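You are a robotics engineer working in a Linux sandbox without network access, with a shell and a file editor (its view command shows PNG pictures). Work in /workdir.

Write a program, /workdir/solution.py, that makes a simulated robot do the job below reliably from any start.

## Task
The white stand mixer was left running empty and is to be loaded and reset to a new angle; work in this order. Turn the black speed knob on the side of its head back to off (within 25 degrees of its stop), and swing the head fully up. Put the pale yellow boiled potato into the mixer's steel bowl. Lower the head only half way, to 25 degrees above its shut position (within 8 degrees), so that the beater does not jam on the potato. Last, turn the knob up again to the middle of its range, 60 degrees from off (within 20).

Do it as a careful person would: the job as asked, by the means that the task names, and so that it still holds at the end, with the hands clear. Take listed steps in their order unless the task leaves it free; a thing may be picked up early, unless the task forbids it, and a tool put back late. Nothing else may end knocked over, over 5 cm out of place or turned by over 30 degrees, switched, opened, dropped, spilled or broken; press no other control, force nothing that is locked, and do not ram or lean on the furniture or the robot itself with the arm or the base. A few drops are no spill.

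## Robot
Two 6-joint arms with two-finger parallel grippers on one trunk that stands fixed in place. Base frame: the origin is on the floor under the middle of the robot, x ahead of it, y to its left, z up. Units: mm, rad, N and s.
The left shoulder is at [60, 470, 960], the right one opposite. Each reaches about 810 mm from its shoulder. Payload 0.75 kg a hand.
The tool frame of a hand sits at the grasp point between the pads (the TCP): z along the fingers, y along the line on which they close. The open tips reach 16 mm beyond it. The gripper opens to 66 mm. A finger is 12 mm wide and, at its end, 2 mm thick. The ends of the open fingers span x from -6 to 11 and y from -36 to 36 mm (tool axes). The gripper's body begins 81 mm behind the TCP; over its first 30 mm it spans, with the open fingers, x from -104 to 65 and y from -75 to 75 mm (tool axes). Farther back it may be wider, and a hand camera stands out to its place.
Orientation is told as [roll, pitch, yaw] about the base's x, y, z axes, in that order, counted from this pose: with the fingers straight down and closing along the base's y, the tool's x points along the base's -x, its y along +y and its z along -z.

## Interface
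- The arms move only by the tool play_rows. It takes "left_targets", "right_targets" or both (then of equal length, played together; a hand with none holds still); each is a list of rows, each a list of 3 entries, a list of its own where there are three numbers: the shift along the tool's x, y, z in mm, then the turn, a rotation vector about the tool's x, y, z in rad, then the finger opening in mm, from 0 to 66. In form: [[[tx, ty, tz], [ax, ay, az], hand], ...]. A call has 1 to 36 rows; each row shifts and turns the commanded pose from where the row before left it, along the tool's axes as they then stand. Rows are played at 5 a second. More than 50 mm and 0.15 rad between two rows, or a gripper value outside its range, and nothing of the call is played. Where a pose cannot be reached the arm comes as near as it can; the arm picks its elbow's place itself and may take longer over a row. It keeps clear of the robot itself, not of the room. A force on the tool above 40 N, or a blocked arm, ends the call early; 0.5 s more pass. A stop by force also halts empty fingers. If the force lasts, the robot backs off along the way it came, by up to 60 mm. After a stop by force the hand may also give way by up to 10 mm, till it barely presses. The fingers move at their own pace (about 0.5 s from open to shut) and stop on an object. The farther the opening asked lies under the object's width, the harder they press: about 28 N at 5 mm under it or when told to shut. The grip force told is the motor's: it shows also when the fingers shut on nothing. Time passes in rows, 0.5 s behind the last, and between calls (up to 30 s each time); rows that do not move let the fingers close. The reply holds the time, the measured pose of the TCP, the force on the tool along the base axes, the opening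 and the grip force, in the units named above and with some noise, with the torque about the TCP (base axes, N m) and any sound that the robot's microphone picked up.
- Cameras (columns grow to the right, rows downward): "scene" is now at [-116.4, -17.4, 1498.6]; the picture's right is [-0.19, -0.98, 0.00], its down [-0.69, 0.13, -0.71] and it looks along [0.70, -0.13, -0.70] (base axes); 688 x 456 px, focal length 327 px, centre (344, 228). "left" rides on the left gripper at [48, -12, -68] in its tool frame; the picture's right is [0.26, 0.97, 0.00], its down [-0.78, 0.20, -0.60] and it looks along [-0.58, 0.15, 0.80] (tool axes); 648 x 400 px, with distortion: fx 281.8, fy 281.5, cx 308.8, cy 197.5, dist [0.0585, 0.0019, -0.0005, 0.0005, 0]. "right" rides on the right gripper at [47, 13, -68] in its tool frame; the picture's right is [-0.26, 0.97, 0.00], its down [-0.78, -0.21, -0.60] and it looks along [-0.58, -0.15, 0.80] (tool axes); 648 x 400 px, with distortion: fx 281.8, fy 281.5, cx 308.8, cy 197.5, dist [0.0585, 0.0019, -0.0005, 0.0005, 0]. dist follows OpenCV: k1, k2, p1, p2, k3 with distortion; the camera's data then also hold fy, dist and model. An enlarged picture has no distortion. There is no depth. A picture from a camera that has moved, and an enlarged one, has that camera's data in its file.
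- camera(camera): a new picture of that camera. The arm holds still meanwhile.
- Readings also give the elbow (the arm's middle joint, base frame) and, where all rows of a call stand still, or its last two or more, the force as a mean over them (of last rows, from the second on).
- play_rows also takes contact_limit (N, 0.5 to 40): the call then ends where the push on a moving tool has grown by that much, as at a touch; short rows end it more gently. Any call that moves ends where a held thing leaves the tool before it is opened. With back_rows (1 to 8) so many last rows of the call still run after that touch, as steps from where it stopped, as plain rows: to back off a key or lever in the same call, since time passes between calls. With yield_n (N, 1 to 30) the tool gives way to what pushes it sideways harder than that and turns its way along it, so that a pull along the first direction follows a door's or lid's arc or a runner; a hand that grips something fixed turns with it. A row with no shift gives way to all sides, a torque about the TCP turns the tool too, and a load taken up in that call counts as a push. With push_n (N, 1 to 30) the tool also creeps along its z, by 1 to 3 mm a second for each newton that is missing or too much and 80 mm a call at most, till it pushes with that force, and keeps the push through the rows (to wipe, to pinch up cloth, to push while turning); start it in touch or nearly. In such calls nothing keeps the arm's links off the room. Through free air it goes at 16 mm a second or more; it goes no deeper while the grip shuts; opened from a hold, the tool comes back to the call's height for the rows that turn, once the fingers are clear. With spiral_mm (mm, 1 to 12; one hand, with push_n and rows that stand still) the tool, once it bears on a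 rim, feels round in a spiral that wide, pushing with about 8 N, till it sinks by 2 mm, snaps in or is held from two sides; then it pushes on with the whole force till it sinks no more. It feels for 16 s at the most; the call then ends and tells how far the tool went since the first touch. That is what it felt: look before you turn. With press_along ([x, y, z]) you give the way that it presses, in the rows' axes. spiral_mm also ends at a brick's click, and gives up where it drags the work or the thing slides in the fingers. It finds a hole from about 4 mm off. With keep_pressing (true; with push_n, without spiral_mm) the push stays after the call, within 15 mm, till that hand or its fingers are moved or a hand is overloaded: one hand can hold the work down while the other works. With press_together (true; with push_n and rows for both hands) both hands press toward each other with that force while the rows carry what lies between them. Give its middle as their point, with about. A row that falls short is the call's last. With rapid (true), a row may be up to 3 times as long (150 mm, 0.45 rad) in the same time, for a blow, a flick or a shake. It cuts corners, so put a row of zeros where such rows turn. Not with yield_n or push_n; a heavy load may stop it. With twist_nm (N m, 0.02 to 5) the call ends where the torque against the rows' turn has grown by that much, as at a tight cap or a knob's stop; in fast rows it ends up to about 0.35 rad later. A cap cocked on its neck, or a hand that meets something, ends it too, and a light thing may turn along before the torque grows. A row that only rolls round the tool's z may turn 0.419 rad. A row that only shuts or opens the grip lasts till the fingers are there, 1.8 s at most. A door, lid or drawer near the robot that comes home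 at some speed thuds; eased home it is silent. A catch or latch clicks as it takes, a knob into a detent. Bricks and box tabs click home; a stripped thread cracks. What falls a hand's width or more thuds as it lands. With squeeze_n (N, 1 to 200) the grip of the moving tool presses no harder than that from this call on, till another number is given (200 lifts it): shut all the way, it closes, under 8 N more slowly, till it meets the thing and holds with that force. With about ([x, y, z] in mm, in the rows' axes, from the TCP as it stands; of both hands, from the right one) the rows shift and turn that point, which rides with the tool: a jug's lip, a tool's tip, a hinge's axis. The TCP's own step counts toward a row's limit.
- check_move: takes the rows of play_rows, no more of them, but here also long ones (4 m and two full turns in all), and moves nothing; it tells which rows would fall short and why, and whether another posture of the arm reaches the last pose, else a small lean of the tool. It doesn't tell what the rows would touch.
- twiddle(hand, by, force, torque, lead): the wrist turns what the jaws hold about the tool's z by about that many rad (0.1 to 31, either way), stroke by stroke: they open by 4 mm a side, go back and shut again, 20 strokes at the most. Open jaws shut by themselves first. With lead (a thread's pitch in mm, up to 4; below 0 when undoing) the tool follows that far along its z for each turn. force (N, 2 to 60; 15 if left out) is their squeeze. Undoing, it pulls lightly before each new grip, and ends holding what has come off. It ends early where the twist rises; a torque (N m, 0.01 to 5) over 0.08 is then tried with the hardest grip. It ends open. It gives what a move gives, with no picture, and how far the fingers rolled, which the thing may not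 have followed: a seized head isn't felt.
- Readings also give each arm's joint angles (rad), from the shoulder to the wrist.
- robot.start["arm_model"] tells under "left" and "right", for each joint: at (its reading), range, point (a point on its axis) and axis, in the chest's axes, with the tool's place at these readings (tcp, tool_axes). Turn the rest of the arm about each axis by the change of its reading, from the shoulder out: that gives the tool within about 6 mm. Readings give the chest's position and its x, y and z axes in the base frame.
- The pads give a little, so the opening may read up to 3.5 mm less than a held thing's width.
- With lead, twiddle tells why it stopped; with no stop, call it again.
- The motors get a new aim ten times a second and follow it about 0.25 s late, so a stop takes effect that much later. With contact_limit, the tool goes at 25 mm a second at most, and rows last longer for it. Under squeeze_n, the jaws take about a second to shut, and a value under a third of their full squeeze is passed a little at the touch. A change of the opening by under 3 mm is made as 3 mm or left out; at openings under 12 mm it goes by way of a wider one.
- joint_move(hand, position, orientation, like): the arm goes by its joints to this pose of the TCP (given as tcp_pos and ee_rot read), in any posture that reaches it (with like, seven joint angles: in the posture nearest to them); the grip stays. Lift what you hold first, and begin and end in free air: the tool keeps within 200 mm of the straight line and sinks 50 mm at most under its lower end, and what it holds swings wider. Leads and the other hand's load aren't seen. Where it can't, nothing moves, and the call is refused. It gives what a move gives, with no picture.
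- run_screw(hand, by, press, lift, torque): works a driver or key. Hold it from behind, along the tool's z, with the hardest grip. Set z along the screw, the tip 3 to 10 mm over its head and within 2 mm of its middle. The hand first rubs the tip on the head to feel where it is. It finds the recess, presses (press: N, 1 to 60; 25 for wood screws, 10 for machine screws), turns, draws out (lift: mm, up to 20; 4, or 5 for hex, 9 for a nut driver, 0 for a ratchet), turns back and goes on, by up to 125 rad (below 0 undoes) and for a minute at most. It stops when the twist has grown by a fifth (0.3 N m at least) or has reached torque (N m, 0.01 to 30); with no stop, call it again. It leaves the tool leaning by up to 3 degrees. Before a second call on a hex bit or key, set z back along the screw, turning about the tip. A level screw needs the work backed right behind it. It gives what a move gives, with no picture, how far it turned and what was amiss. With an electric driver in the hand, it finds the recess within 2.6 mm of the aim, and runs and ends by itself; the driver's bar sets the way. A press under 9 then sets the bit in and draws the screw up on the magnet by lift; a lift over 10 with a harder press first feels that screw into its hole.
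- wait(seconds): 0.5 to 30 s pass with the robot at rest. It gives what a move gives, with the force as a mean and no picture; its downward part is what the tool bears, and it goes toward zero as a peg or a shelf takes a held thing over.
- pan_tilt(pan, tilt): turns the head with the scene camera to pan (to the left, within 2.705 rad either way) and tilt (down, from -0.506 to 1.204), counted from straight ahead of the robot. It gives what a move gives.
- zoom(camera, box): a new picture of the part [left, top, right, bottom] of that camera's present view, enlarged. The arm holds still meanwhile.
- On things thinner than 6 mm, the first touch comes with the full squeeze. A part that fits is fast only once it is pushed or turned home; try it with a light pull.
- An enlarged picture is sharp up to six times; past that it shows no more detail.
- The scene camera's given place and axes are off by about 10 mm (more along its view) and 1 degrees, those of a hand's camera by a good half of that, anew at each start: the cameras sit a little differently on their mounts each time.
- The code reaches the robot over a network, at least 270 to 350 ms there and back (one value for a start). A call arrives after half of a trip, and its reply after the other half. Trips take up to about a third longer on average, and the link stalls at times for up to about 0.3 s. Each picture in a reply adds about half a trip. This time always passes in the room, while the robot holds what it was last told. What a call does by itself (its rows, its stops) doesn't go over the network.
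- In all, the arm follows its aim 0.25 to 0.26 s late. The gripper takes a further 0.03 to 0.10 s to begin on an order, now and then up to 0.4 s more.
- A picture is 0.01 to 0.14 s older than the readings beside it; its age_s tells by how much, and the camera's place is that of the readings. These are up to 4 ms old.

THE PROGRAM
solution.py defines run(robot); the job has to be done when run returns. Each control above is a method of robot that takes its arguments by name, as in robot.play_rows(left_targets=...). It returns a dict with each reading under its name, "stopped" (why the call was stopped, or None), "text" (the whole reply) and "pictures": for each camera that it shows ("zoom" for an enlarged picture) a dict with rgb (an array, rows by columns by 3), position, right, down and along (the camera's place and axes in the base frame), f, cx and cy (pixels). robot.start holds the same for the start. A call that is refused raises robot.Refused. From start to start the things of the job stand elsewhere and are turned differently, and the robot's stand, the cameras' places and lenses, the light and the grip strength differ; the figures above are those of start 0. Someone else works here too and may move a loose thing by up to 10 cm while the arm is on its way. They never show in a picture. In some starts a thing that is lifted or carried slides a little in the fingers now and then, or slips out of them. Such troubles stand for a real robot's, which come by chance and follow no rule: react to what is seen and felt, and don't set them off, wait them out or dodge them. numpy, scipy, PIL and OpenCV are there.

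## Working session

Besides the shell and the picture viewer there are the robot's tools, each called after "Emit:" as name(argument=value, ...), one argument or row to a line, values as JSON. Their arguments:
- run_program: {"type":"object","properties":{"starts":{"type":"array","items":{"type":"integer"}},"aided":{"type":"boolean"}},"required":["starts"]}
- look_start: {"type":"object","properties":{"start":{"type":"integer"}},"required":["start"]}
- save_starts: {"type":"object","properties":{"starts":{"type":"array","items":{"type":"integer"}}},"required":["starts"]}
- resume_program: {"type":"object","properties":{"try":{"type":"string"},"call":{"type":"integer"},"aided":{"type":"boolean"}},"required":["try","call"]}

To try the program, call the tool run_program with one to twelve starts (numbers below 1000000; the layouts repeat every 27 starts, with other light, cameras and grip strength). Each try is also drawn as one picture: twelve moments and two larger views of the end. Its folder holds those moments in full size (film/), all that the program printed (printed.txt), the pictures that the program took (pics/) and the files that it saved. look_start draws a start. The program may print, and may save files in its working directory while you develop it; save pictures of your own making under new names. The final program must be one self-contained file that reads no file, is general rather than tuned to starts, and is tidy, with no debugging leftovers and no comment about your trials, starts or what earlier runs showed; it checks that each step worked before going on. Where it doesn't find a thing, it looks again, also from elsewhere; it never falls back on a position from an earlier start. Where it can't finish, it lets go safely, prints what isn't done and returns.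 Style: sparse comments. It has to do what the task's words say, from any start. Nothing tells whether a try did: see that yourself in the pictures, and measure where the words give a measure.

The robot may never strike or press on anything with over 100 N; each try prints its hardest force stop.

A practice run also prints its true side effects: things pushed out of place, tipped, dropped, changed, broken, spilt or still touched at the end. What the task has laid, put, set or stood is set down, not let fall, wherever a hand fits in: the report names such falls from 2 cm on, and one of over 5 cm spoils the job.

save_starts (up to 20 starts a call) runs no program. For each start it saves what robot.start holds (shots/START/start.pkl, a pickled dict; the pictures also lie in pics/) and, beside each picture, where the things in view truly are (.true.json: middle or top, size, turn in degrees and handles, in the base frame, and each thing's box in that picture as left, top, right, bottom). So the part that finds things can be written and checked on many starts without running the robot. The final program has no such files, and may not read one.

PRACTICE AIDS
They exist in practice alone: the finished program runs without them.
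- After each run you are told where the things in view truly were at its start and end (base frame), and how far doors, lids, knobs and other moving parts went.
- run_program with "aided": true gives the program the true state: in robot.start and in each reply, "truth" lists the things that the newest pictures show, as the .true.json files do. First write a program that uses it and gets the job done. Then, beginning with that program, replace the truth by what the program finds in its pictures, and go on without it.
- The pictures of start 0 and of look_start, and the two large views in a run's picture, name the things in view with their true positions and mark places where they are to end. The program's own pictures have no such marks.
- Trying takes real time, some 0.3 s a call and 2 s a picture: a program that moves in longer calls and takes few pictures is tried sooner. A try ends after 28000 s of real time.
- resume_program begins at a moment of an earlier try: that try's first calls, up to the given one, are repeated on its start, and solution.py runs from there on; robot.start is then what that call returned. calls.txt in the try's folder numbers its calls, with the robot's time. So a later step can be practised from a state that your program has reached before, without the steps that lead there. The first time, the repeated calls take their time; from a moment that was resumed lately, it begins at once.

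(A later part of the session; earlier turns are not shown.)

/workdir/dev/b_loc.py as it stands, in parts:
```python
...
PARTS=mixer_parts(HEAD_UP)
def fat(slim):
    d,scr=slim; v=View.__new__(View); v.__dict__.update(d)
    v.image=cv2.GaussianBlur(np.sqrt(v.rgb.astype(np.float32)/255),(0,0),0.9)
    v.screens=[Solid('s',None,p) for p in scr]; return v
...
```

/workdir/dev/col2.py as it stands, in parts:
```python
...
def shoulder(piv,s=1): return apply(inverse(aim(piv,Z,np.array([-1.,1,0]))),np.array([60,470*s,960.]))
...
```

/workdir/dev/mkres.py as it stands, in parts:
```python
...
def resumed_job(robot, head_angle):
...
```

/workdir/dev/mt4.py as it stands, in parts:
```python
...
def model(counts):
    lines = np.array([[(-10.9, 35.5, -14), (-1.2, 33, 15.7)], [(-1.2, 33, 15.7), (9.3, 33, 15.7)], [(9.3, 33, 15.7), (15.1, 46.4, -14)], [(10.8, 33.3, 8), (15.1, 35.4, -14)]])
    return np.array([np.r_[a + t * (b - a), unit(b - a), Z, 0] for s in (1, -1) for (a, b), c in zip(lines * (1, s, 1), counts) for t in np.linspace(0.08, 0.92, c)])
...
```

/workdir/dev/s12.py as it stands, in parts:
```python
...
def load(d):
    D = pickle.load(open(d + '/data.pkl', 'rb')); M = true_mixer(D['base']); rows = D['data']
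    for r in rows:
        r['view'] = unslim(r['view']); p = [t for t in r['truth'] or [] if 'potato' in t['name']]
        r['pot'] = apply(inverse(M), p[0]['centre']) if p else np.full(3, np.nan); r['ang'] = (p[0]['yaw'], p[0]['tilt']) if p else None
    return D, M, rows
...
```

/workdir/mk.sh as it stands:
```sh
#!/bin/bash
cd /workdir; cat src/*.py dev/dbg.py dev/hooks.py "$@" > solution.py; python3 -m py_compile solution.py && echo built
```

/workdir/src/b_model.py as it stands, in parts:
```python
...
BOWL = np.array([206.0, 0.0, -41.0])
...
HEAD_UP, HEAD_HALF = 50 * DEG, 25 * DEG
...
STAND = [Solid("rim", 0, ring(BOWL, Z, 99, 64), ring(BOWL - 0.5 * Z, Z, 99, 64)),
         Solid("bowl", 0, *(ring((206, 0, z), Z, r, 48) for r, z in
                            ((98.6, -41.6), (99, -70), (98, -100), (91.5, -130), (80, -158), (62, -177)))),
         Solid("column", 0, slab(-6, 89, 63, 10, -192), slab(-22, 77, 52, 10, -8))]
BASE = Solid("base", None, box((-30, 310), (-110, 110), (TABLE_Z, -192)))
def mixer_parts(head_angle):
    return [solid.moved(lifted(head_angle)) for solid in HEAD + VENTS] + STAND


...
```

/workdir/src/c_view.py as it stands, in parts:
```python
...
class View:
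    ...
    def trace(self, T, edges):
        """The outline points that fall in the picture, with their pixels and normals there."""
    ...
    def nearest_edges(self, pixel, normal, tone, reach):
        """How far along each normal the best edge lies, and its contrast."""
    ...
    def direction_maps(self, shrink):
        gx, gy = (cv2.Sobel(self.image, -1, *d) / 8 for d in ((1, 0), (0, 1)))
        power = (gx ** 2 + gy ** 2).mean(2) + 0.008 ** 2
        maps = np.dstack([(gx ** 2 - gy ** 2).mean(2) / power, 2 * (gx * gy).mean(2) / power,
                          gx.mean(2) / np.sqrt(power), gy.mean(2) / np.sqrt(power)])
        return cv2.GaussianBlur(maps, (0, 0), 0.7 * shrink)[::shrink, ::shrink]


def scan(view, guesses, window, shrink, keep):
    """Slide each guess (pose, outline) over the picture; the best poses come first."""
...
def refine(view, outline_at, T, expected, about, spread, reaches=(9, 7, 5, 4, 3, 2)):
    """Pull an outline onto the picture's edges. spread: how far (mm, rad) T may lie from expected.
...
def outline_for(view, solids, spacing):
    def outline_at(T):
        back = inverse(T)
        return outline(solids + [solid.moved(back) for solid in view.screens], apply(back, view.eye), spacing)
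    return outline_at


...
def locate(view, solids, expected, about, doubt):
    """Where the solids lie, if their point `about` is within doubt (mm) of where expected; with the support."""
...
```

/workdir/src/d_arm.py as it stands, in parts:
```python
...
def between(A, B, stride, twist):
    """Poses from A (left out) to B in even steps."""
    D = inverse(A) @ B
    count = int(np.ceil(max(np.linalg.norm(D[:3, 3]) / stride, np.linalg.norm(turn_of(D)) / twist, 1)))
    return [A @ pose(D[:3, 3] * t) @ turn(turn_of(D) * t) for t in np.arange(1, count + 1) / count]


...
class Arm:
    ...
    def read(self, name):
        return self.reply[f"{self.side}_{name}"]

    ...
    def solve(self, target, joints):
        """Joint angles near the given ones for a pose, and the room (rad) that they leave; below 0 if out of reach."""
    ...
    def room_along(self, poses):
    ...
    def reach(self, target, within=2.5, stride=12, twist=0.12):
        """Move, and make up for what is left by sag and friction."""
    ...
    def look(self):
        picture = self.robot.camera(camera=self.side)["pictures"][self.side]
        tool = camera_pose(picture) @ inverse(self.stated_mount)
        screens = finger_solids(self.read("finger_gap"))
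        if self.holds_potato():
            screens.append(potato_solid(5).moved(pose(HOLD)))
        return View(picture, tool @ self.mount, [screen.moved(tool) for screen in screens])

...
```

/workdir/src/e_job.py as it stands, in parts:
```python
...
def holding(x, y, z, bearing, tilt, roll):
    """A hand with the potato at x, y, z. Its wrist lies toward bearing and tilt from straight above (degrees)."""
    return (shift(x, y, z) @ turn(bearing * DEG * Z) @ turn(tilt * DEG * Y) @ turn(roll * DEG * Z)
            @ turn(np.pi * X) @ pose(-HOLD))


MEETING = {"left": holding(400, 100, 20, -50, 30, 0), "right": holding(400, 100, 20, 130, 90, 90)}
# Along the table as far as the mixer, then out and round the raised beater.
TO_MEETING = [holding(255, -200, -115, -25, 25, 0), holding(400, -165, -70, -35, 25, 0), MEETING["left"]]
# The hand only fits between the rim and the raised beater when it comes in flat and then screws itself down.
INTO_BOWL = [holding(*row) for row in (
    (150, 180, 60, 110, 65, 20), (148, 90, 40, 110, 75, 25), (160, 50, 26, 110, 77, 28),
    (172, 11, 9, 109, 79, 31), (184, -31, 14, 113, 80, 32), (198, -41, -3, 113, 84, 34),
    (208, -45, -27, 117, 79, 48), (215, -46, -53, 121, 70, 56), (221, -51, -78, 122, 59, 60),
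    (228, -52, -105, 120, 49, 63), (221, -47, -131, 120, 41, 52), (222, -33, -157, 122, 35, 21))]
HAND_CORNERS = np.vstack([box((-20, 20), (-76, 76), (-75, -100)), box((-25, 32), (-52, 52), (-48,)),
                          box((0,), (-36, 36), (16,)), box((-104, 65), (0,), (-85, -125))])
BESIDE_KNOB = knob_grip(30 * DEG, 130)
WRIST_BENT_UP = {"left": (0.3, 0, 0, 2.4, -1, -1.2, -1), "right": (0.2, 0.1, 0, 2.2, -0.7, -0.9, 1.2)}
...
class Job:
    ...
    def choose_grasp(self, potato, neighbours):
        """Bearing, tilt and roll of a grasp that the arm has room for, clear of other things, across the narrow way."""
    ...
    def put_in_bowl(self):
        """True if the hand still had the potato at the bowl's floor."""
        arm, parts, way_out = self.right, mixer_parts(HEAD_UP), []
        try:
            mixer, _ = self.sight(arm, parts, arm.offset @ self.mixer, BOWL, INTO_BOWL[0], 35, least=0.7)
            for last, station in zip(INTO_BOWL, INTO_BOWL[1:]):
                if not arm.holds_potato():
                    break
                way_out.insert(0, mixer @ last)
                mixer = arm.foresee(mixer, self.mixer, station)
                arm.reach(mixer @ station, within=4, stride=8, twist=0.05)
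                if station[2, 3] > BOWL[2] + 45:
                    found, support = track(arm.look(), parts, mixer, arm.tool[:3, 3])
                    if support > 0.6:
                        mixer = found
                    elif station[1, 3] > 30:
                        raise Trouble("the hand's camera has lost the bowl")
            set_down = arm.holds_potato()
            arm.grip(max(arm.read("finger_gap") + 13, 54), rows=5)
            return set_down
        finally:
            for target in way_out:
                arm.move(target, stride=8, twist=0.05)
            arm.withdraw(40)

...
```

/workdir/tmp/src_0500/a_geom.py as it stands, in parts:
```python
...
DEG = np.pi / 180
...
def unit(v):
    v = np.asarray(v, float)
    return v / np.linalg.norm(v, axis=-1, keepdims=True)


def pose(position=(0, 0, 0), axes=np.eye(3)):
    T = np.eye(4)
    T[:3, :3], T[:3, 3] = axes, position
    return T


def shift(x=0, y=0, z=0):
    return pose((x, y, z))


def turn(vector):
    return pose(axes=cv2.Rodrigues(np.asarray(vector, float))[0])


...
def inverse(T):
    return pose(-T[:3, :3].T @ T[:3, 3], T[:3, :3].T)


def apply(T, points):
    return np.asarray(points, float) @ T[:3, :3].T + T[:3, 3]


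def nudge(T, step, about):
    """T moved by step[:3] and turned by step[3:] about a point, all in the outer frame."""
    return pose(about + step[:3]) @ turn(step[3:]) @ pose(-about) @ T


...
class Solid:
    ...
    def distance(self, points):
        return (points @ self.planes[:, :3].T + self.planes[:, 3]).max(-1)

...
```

```bash
cd /workdir; cat > dev/b_loc2.py <<'EOF'
exec(open('/workdir/dev/b_loc.py').read().split("if __name__")[0])
def scores(view,T,outline_at,scanmaps):
    edges,pixel,normal=view.trace(T,outline_at(T))
    if len(edges)<50: return np.zeros(6)
    off,con=view.nearest_edges(pixel,normal,edges[:,9],2)
    hit=(np.abs(off)<1.3)
    s0=np.mean(hit&(con>0.008))
    s1=np.mean(hit*np.minimum(con/0.03,1))
    d=np.linalg.norm(pixel[:,None]-pixel[None],axis=2); w=1/np.exp(-0.5*(d/4)**2).sum(1); w/=w.sum()
    s2=(w*(hit&(con>0.008))).sum()
    s3=(w*hit*np.minimum(con/0.03,1)).sum()
    (nx,ny),tone=normal.T,edges[:,9]
    W=np.column_stack([nx**2-ny**2,2*nx*ny,-tone*nx,-tone*ny]); u,v=np.round(pixel).astype(int).T
    q=(W*scanmaps[v,u]).sum(1)
    return np.array([s0,s1,s2,s3,q.sum()/(len(q)+30),(w*q).sum()])
def work(c):
    name,r,t=c
    view=fat(r[1]); expected,about,doubt=r[3:6]
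    outline_at=outline_for(view,PARTS,3); edges,centre=outline_at(expected),apply(expected,about); sight=unit(centre-view.eye)
    guesses=[(nudge(expected,np.r_[d*sight,roll*sight],centre),edges) for d in np.linspace(-doubt,doubt,11) for roll in np.linspace(-doubt,doubt,5)*0.13*DEG]
    window=min(doubt*view.focal[0]/np.linalg.norm(centre-view.eye),110)
    maps=view.direction_maps(1); out=[]
    true=apply(r[6][0],about) if t[5]>0.6 else apply(expected,about+np.array([11,-8,8]))
    for T in scan(view,guesses,window,3,14):
        F,s=refine(view,outline_at,T,expected,centre,(doubt,0.06))
        out.append(np.r_[np.linalg.norm(apply(F,about)-true),scores(view,F,outline_at,maps)])
    return name,np.array(out)
if __name__=='__main__':
    C=pickle.load(open('/workdir/tmp/bowl_cases.pkl','rb'))
    with mp.Pool(2) as p: R=p.map(work,C)
    pickle.dump(R,open('/workdir/tmp/bowl_scores.pkl','wb'))
    for keep in (6,14):
      for k in range(1,7):
        m=[]
        for name,o in R:
            o=o[:keep]; good=o[:,0]<7; bad=o[:,0]>12
            m.append((o[good,k].max(initial=0)-o[bad,k].max(initial=0))/o[:,k].max())
        print(keep,k,np.sort(m)[:10])
EOF
OMP_NUM_THREADS=1 OPENBLAS_NUM_THREADS=1 timeout 560 python3 dev/b_loc2.py
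```

```text
6 1 [-0.03 -0.   -0.    0.07  0.08  0.1   0.1   0.1   0.12  0.12]
6 2 [-0.17  0.09  0.09  0.12  0.13  0.14  0.14  0.15  0.16  0.17]
6 3 [-0.03 -0.01  0.01  0.03  0.04  0.07  0.08  0.09  0.1   0.11]
6 4 [-0.17  0.04  0.12  0.12  0.12  0.13  0.14  0.14  0.15  0.16]
6 5 [-0.07  0.1   0.11  0.13  0.14  0.15  0.18  0.19  0.19  0.19]
6 6 [-0.    0.02  0.06  0.08  0.08  0.11  0.12  0.12  0.12  0.13]
14 1 [-0.05 -0.01  0.    0.06  0.07  0.09  0.1   0.1   0.11  0.12]
14 2 [-0.14  0.09  0.12  0.12  0.13  0.14  0.14  0.14  0.14  0.15]
14 3 [-0.01 -0.01  0.    0.01  0.06  0.06  0.08  0.08  0.08  0.08]
14 4 [-0.2   0.04  0.09  0.11  0.12  0.13  0.13  0.15  0.15  0.16]
14 5 [-0.07  0.1   0.11  0.12  0.13  0.14  0.14  0.15  0.15  0.15]
14 6 [-0.01 -0.    0.06  0.06  0.08  0.09  0.1   0.1   0.11  0.11]
```

```bash
cd /workdir; python3 - <<'EOF'
import pickle,numpy as np
np.set_printoptions(precision=2,suppress=True,linewidth=200)
R=pickle.load(open('tmp/bowl_scores.pkl','rb'))
def margin(o,f):
    s=f(o); good=o[:,0]<7; bad=o[:,0]>12
    return (s[good].max(initial=0)-s[bad].max(initial=0))/s.max()
for keep in (6,10):
  for label,f in (('s0',lambda o:o[:,1]),('s1',lambda o:o[:,2]),('dir',lambda o:o[:,5]),('s0+s1',lambda o:o[:,1]+o[:,2]),('s0+dir',lambda o:o[:,1]+o[:,5]),('rank',lambda o:o[:,1]-0.012*np.arange(len(o)))):
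    m=sorted((round(margin(o[:keep],f),2),n) for n,o in R); print(keep,label,[(float(a),b[4:]) for a,b in m[:5]])
m=sorted((margin(o[:6],lambda o:o[:,5]),i) for i,(n,o) in enumerate(R))[0]
print(R[m[1]][0]); print(R[m[1]][1][:8])
EOF
```

```text
6 s0 [(-0.03, 'start262'), (-0.0, 'start185'), (-0.0, 'start262'), (0.07, 'start166'), (0.08, 'start262')]
6 s1 [(-0.17, 'start185'), (0.09, 'start166'), (0.09, 'start262'), (0.12, 'start202'), (0.13, 'start194')]
6 dir [(-0.07, 'start185'), (0.1, 'start166'), (0.11, 'start216'), (0.13, 'start185'), (0.14, 'start194')]
6 s0+s1 [(-0.08, 'start185'), (0.03, 'start262'), (0.08, 'start166'), (0.08, 'start262'), (0.12, 'start202')]
6 s0+dir [(-0.03, 'start185'), (0.07, 'start262'), (0.08, 'start166'), (0.09, 'start262'), (0.12, 'start270')]
6 rank [(0.02, 'start166'), (0.03, 'start185'), (0.04, 'start262'), (0.05, 'start262'), (0.09, 'start185')]
10 s0 [(-0.05, 'start185'), (-0.01, 'start262'), (0.0, 'start262'), (0.06, 'start185'), (0.07, 'start166')]
10 s1 [(-0.19, 'start185'), (0.09, 'start166'), (0.12, 'start247'), (0.12, 'start262'), (0.13, 'start194')]
10 dir [(-0.08, 'start185'), (0.1, 'start166'), (0.11, 'start216'), (0.13, 'start247'), (0.14, 'start185')]
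10 s0+s1 [(-0.12, 'start185'), (0.06, 'start262'), (0.08, 'start166'), (0.08, 'start262'), (0.11, 'start193')]
10 s0+dir [(-0.06, 'start185'), (0.07, 'start262'), (0.08, 'start166'), (0.09, 'start262'), (0.1, 'start185')]
10 rank [(0.02, 'start166'), (0.03, 'start185'), (0.04, 'start262'), (0.05, 'start262'), (0.09, 'start185')]
036_start185
[[ 3.09  0.64  0.51  0.65  0.5   0.47  0.53]
 [ 0.    0.66  0.54  0.65  0.5   0.48  0.53]
 [33.36  0.65  0.62  0.63  0.6   0.51  0.52]
 [ 1.16  0.6   0.49  0.61  0.45  0.46  0.51]
 [34.77  0.62  0.61  0.6   0.58  0.51  0.5 ]
 [34.51  0.66  0.64  0.62  0.6   0.52  0.51]
 [34.43  0.66  0.64  0.62  0.6   0.52  0.51]
 [33.39  0.66  0.63  0.64  0.61  0.51  0.51]]
```

```bash
cd /workdir; cat > dev/b_way.py <<'EOF'
import json,glob,numpy as np,pickle
exec(''.join(open(f).read() for f in sorted(glob.glob('/workdir/src/*.py'))))
np.set_printoptions(precision=2,suppress=True,linewidth=200)
S=pickle.load(open('/workdir/shots/251/start.pkl','rb'))
class R: start=S
job=Job(R); arm=job.left
rng=np.random.default_rng(1)
cands={'now':[(255,-200,-115,-25,25,0),(400,-165,-70,-35,25,0)],'a':[(265,-200,-115,10,35,0),(400,-165,-70,-15,30,0)],'b':[(265,-205,-115,0,35,0),(400,-170,-70,-20,30,0)],'c':[(270,-205,-115,15,30,0),(400,-170,-70,-10,30,0)]}
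for piv in ((626,-216),(626,-145),(661,-180),(590,-180),(590,-110)):
    job.mixer=pose((*piv,992))@turn(135*DEG*Z)
    res={k:[] for k in cands}
    for k in range(12):
        x,y=rng.uniform(170,320),rng.uniform(-400,-170)
        pot=job.mixer@shift(x,y,-211)@turn(rng.uniform(0,3)*Z)
        if np.hypot(*(pot[:2,3]-arm.shoulder[:2]))>740: continue
        g=job.choose_grasp(pot,np.zeros((0,3)))
        p=holding(*pot[:3,3],*g); lift=shift(z=70)@p
        base=arm.room_along([p,lift])
        for n,c in cands.items():
            w=[p,lift]+[job.mixer@holding(*r) for r in c]+[job.mixer@MEETING['left']]
            ps=[T for A,B in zip(w[1:],w[2:]) for T in between(A,B,25,0.15)]
            clear=min(s.distance(apply(inverse(job.mixer)@T,HAND_CORNERS)).min() for T in ps for s in mixer_parts(HEAD_UP)[:4]+STAND+[BASE])
            res[n].append((arm.room_along(w)-min(base,0.3),clear))
    print(piv,{n:np.min(r,0).round(2).tolist() for n,r in res.items()}, [round(arm.room_along([job.mixer@holding(*c[0])]),2) for c in cands.values()])
EOF
timeout 560 python3 dev/b_way.py; grep -n "camera" runs/065_start262/calls.txt | sed -n '18,26p'; head -20 src/a_geom.py
```

```text
(626, -216) {'now': [-0.0, 56.04], 'a': [0.0, 41.88], 'b': [0.0, 52.25], 'c': [0.0, 42.71]} [np.float64(0.3), np.float64(0.54), np.float64(0.53), np.float64(0.51)]
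(626, -145) {'now': [0.0, 40.94], 'a': [0.0, 36.54], 'b': [0.0, 39.74], 'c': [0.0, 36.99]} [np.float64(0.46), np.float64(0.51), np.float64(0.58), np.float64(0.63)]
(661, -180) {'now': [-0.12, 50.67], 'a': [0.0, 41.88], 'b': [0.0, 54.43], 'c': [0.0, 42.71]} [np.float64(0.18), np.float64(0.5), np.float64(0.48), np.float64(0.47)]
(590, -180) {'now': [0.0, 44.2], 'a': [0.0, 41.12], 'b': [0.0, 47.74], 'c': [0.0, 41.91]} [np.float64(0.53), np.float64(0.47), np.float64(0.51), np.float64(0.6)]
(590, -110) {'now': [0.03, 36.14], 'a': [0.03, 25.14], 'b': [0.03, 29.29], 'c': [0.03, 24.71]} [np.float64(0.63), np.float64(0.41), np.float64(0.49), np.float64(0.53)]
77:77 156.0 s camera
79:79 158.9 s camera
88:88 189.9 s camera
90:90 192.9 s camera
92:92 195.7 s camera
99:99 217.0 s camera
101:101 221.9 s camera
106:106 234.5 s camera
108:108 239.1 s camera
"""Switch the stand mixer off, raise its head, load the potato, half lower the head, switch it on.

Things are located by fitting their outlines to pictures. The head camera finds them; before
each touch the hand's own camera, calibrated on its fingertips, measures them again.
Units are mm and rad; poses are 4 x 4 matrices.
"""
import contextlib
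import copy
import warnings

import cv2
import numpy as np
from scipy.optimize import least_squares
from scipy.spatial import ConvexHull
from scipy.spatial.transform import Rotation

DEG = np.pi / 180
X, Y, Z = np.eye(3)
FINGERS_DOWN = np.diag([-1.0, 1.0, -1.0])
OPEN = 66.0
```

Emit:
save_starts(
  starts=[262,185],
)

```text
shots/262: start.pkl, pics/000_scene.true.json, pics/000_right.true.json, pics/000_left.true.json
shots/185: start.pkl, pics/000_scene.true.json, pics/000_right.true.json, pics/000_left.true.json
```

```bash
cd /workdir; python3 - <<'EOF'
s=open('src/e_job.py').read()
s=s.replace("TO_MEETING = [holding(255, -200, -115, -25, 25, 0), holding(400, -165, -70, -35, 25, 0), MEETING[\"left\"]]","TO_MEETING = [holding(265, -205, -115, 0, 35, 0), holding(400, -170, -70, -20, 30, 0), MEETING[\"left\"]]")
open('src/e_job.py','w').write(s)
EOF
sed -n 94,100p runs/065_start262/calls.txt; python3 dev/mkres.py 262 > dev/res262.py; cat > dev/x16.py <<'EOF'
def MAIN(robot):
    job = resumed_job(robot, 0); arm = job.right; arm.opening = 0.0
    parts = mixer_parts(HEAD_UP)
    for row in ((150, 180, 60, 110, 65, 20), (120, 190, 60, 110, 65, 20), (120, 215, 60, 110, 65, 20), (130, 230, 50, 110, 60, 20), (150, 220, 60, 100, 65, 20), (130, 200, 40, 110, 65, 30)):
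        arm.reach(job.mixer @ holding(*row), within=8, stride=25)
        view = arm.look(); expected, about, doubt = job.mixer, BOWL, 35
        F, s = locate(view, parts, expected, about, doubt)
        outline_at = outline_for(view, parts, 3); edges, centre = outline_at(expected), apply(expected, about); sight = unit(centre - view.eye)
        guesses = [(nudge(expected, np.r_[d * sight, roll * sight], centre), edges) for d in np.linspace(-doubt, doubt, 11) for roll in np.linspace(-doubt, doubt, 5) * 0.13 * DEG]
        fits = [refine(view, outline_at, T, expected, centre, (doubt, 0.06)) for T in scan(view, guesses, min(doubt * view.focal[0] / np.linalg.norm(centre - view.eye), 110), 3, 10)]
        print('View', row, apply(inverse(expected) @ F, about) - about, '%.2f' % s, 'rival %.2f' % max([q for G, q in fits if np.linalg.norm(apply(G, about) - apply(F, about)) > 12] + [0]), len(view.trace(F, outline_at(F))[0]))
EOF
./mk.sh dev/res262.py dev/x16.py
```

```text
94 202.5 s play_rows
95 205.2 s play_rows
96 207.9 s play_rows
97 212.6 s play_rows
98 216.5 s play_rows
99 217.0 s camera
100 221.6 s play_rows
built
```

Emit:
resume_program(
  try="065_start262",
  call=97,
)

```text
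start 262: the program ran to its end; ended at 244 s after 16 calls; force stops 0; side effects: boiled1 on the floor; picture: runs/067_start262/film.png
truly, at the start (base frame, mm): stand mixer speed dial middle [539.0, -161.0, 1048.0], turned to 60.0 degrees (shut 0.0, open 120.0); stand mixer head middle [538.0, -57.0, 1046.0], turned to -0.0 degrees (shut 0.0, open 50.0); boiled potato middle [637.0, 245.0, 781.0], turned 132.0 degrees; mixer bowl middle [468.0, -13.0, 876.0], turned -135.0 degrees
truly, at the end (base frame, mm): stand mixer speed dial middle [582.0, -204.0, 1066.0], turned to 0.0 degrees (shut 0.0, open 120.0); stand mixer head middle [599.0, -117.0, 1122.0], turned to 50.0 degrees (shut 0.0, open 50.0); boiled potato middle [250.0, 468.0, 21.0], turned -76.0 degrees; mixer bowl middle [468.0, -13.0, 876.0], turned -135.0 degrees; stand mixer beater middle [478.0, 3.0, 1084.0], turned to 11679.5 degrees (shut 0.0, open 180.0); stand mixer middle [530.0, -50.0, 872.0], turned -135.0 degrees
truly, parts that move: stand mixer speed dial turns from 0 (shut) to 120 (open) degrees: 60 at the start, -0 to 60.2 on the way, 0 at the end; stand mixer head turns from 0 (shut) to 50 (open) degrees: -0 at the start, -0 to 50 on the way, 50 at the end; stand mixer beater turns from 0 (shut) to 180 (open) degrees: 6905.4 at the start, 6905.4 to 11679.5 on the way, 11679.5 at the end
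View (150, 180, 60, 110, 65, 20) [-14.1   1.2  12.8] 0.90 rival 0.62 248
View (120, 190, 60, 110, 65, 20) [-14.3  -2.   16.4] 0.84 rival 0.50 357
View (120, 215, 60, 110, 65, 20) [-15.3  -2.7  18.1] 0.84 rival 0.00 373
View (130, 230, 50, 110, 60, 20) [-15.3  -4.5  15.7] 0.83 rival 0.00 404
View (150, 220, 60, 100, 65, 20) [-16.   -2.5   7.3] 0.76 rival 0.00 416
View (130, 200, 40, 110, 65, 30) [-20.3  -0.   15.2] 0.87 rival 0.00 326
```

View /workdir/runs/067_start262/log.jpg

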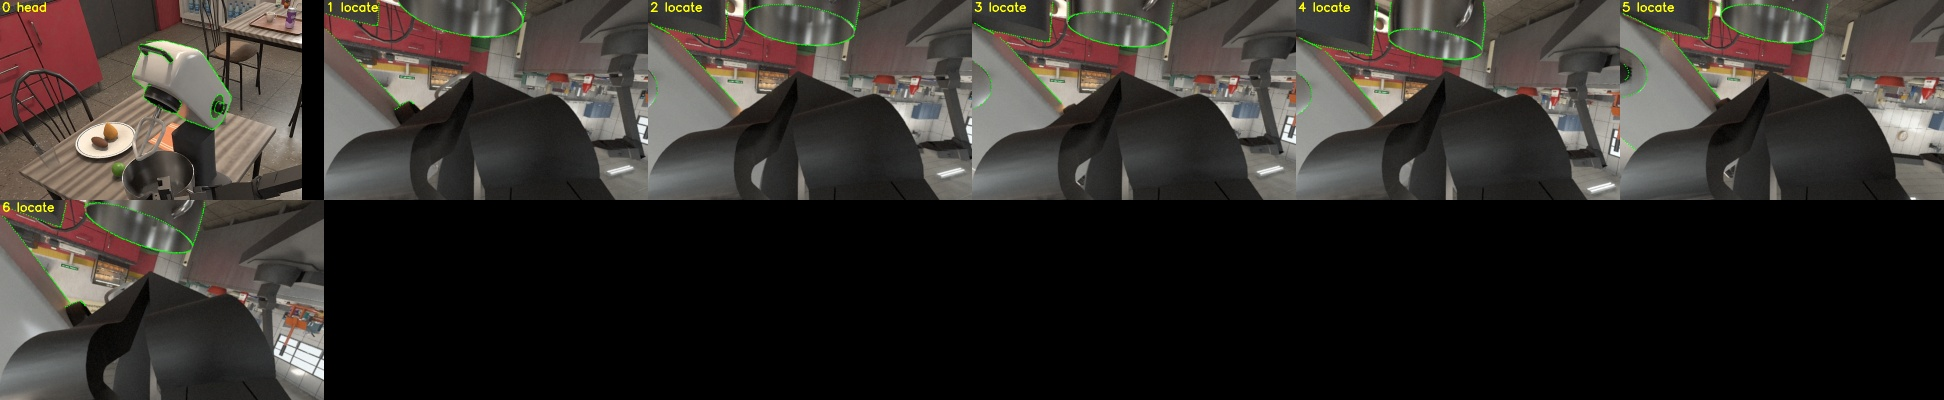

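View /workdir/runs/067_start262/film.png

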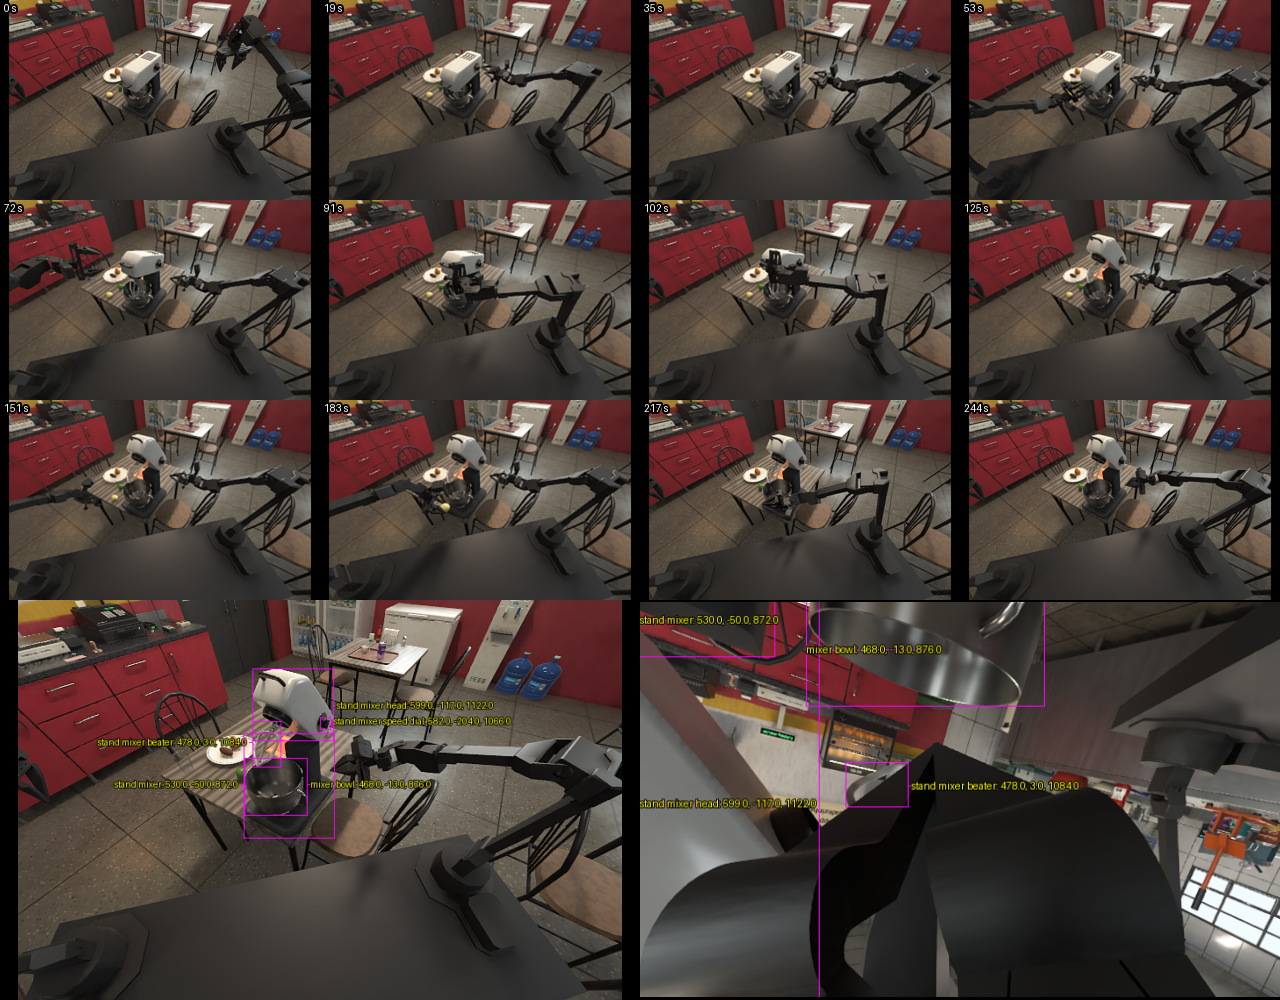

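```bash
cd /workdir; cat > dev/b_way2.py <<'EOF'
import json,glob,numpy as np,pickle
exec(''.join(open(f).read() for f in sorted(glob.glob('/workdir/src/*.py'))))
np.set_printoptions(precision=2,suppress=True,linewidth=200)
S=pickle.load(open('/workdir/shots/251/start.pkl','rb'))
class R: start=S
job=Job(R); arm=job.right
print(np.array(arm.model['range']).T)
for piv in ((626,-216),(626,-145),(661,-180),(590,-180),(590,-110)):
    M=pose((*piv,992))@turn(135*DEG*Z)
    q=arm.solve(M@BESIDE_KNOB,np.array(WRIST_BENT_UP['right'],float))[0]
    out=[]
    for row in ((150,180,60,110,65,20),(125,215,60,110,65,20),(130,225,55,110,62,20),(135,210,55,110,65,20)):
        worst=9
        for err in ((0,0,0),(-20,20,0),(20,20,0),(0,20,25),(0,20,-25)):
          for aside in (0,20,-20):
            arm.reply['right_joint angles']=q
            F=M@pose(err)
            worst=min(worst,arm.room_along([M@BESIDE_KNOB,M@MEETING['right']@shift(50,0,-150),M@MEETING['right'],F@holding(*row)@shift(y=aside,z=-abs(aside)),F@INTO_BOWL[0]]))
        j=arm.solve(M@holding(*row),q); out.append((round(worst,2),round(j[1],2)))
    print(piv,out,j[0])
EOF
timeout 560 python3 dev/b_way2.py | sed 's/np.float64//g'
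```

```text
[[-3.05 -1.82  0.    0.03 -3.05 -1.83 -3.05]
 [ 3.05  1.22  0.    3.11  3.05  2.2   3.05]]
(626, -216) [((0.35), (0.8)), ((0.35), (0.83)), ((0.35), (0.82)), ((0.35), (0.81))] [ 0.14 -0.28  0.    2.29 -1.79 -0.89  0.99]
(626, -145) [((0.45), (0.58)), ((0.47), (0.7)), ((0.47), (0.68)), ((0.47), (0.65))] [ 0.41 -0.22  0.    2.23 -1.72 -0.65  1.05]
(661, -180) [((0.43), (0.72)), ((0.43), (0.84)), ((0.43), (0.82)), ((0.43), (0.8))] [ 0.25 -0.15  0.    2.16 -1.76 -0.8   1.01]
(590, -180) [((0.4), (0.63)), ((0.4), (0.74)), ((0.4), (0.73)), ((0.4), (0.73))] [ 0.33 -0.38  0.    2.37 -1.76 -0.73  1.06]
(590, -110) [((0.28), (0.42)), ((0.34), (0.53)), ((0.3), (0.51)), ((0.32), (0.49))] [ 0.59 -0.27  0.    2.28 -1.68 -0.49  1.09]
```

```bash
cd /workdir; python3 - <<'EOF'
s=open('src/e_job.py').read()
old=s[s.index("INTO_BOWL = ["):s.index("HAND_CORNERS")]
new='''INTO_BOWL = [holding(*row) for row in (
    (125, 215, 60, 110, 65, 20), (150, 180, 60, 110, 65, 20), (148, 90, 40, 110, 75, 25),
    (160, 50, 26, 110, 77, 28), (172, 11, 9, 109, 79, 31), (184, -31, 14, 113, 80, 32),
    (198, -41, -3, 113, 84, 34), (208, -45, -27, 117, 79, 48), (215, -46, -53, 121, 70, 56),
    (221, -51, -78, 122, 59, 60), (228, -52, -105, 120, 49, 63), (221, -47, -131, 120, 41, 52),
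    (222, -33, -157, 122, 35, 21))]
'''
s=s.replace(old,new).replace("INTO_BOWL[0], 35, least=0.7)","INTO_BOWL[0], 35, least=0.65)")
open('src/e_job.py','w').write(s)
EOF
./mk.sh
```

```text
built
```

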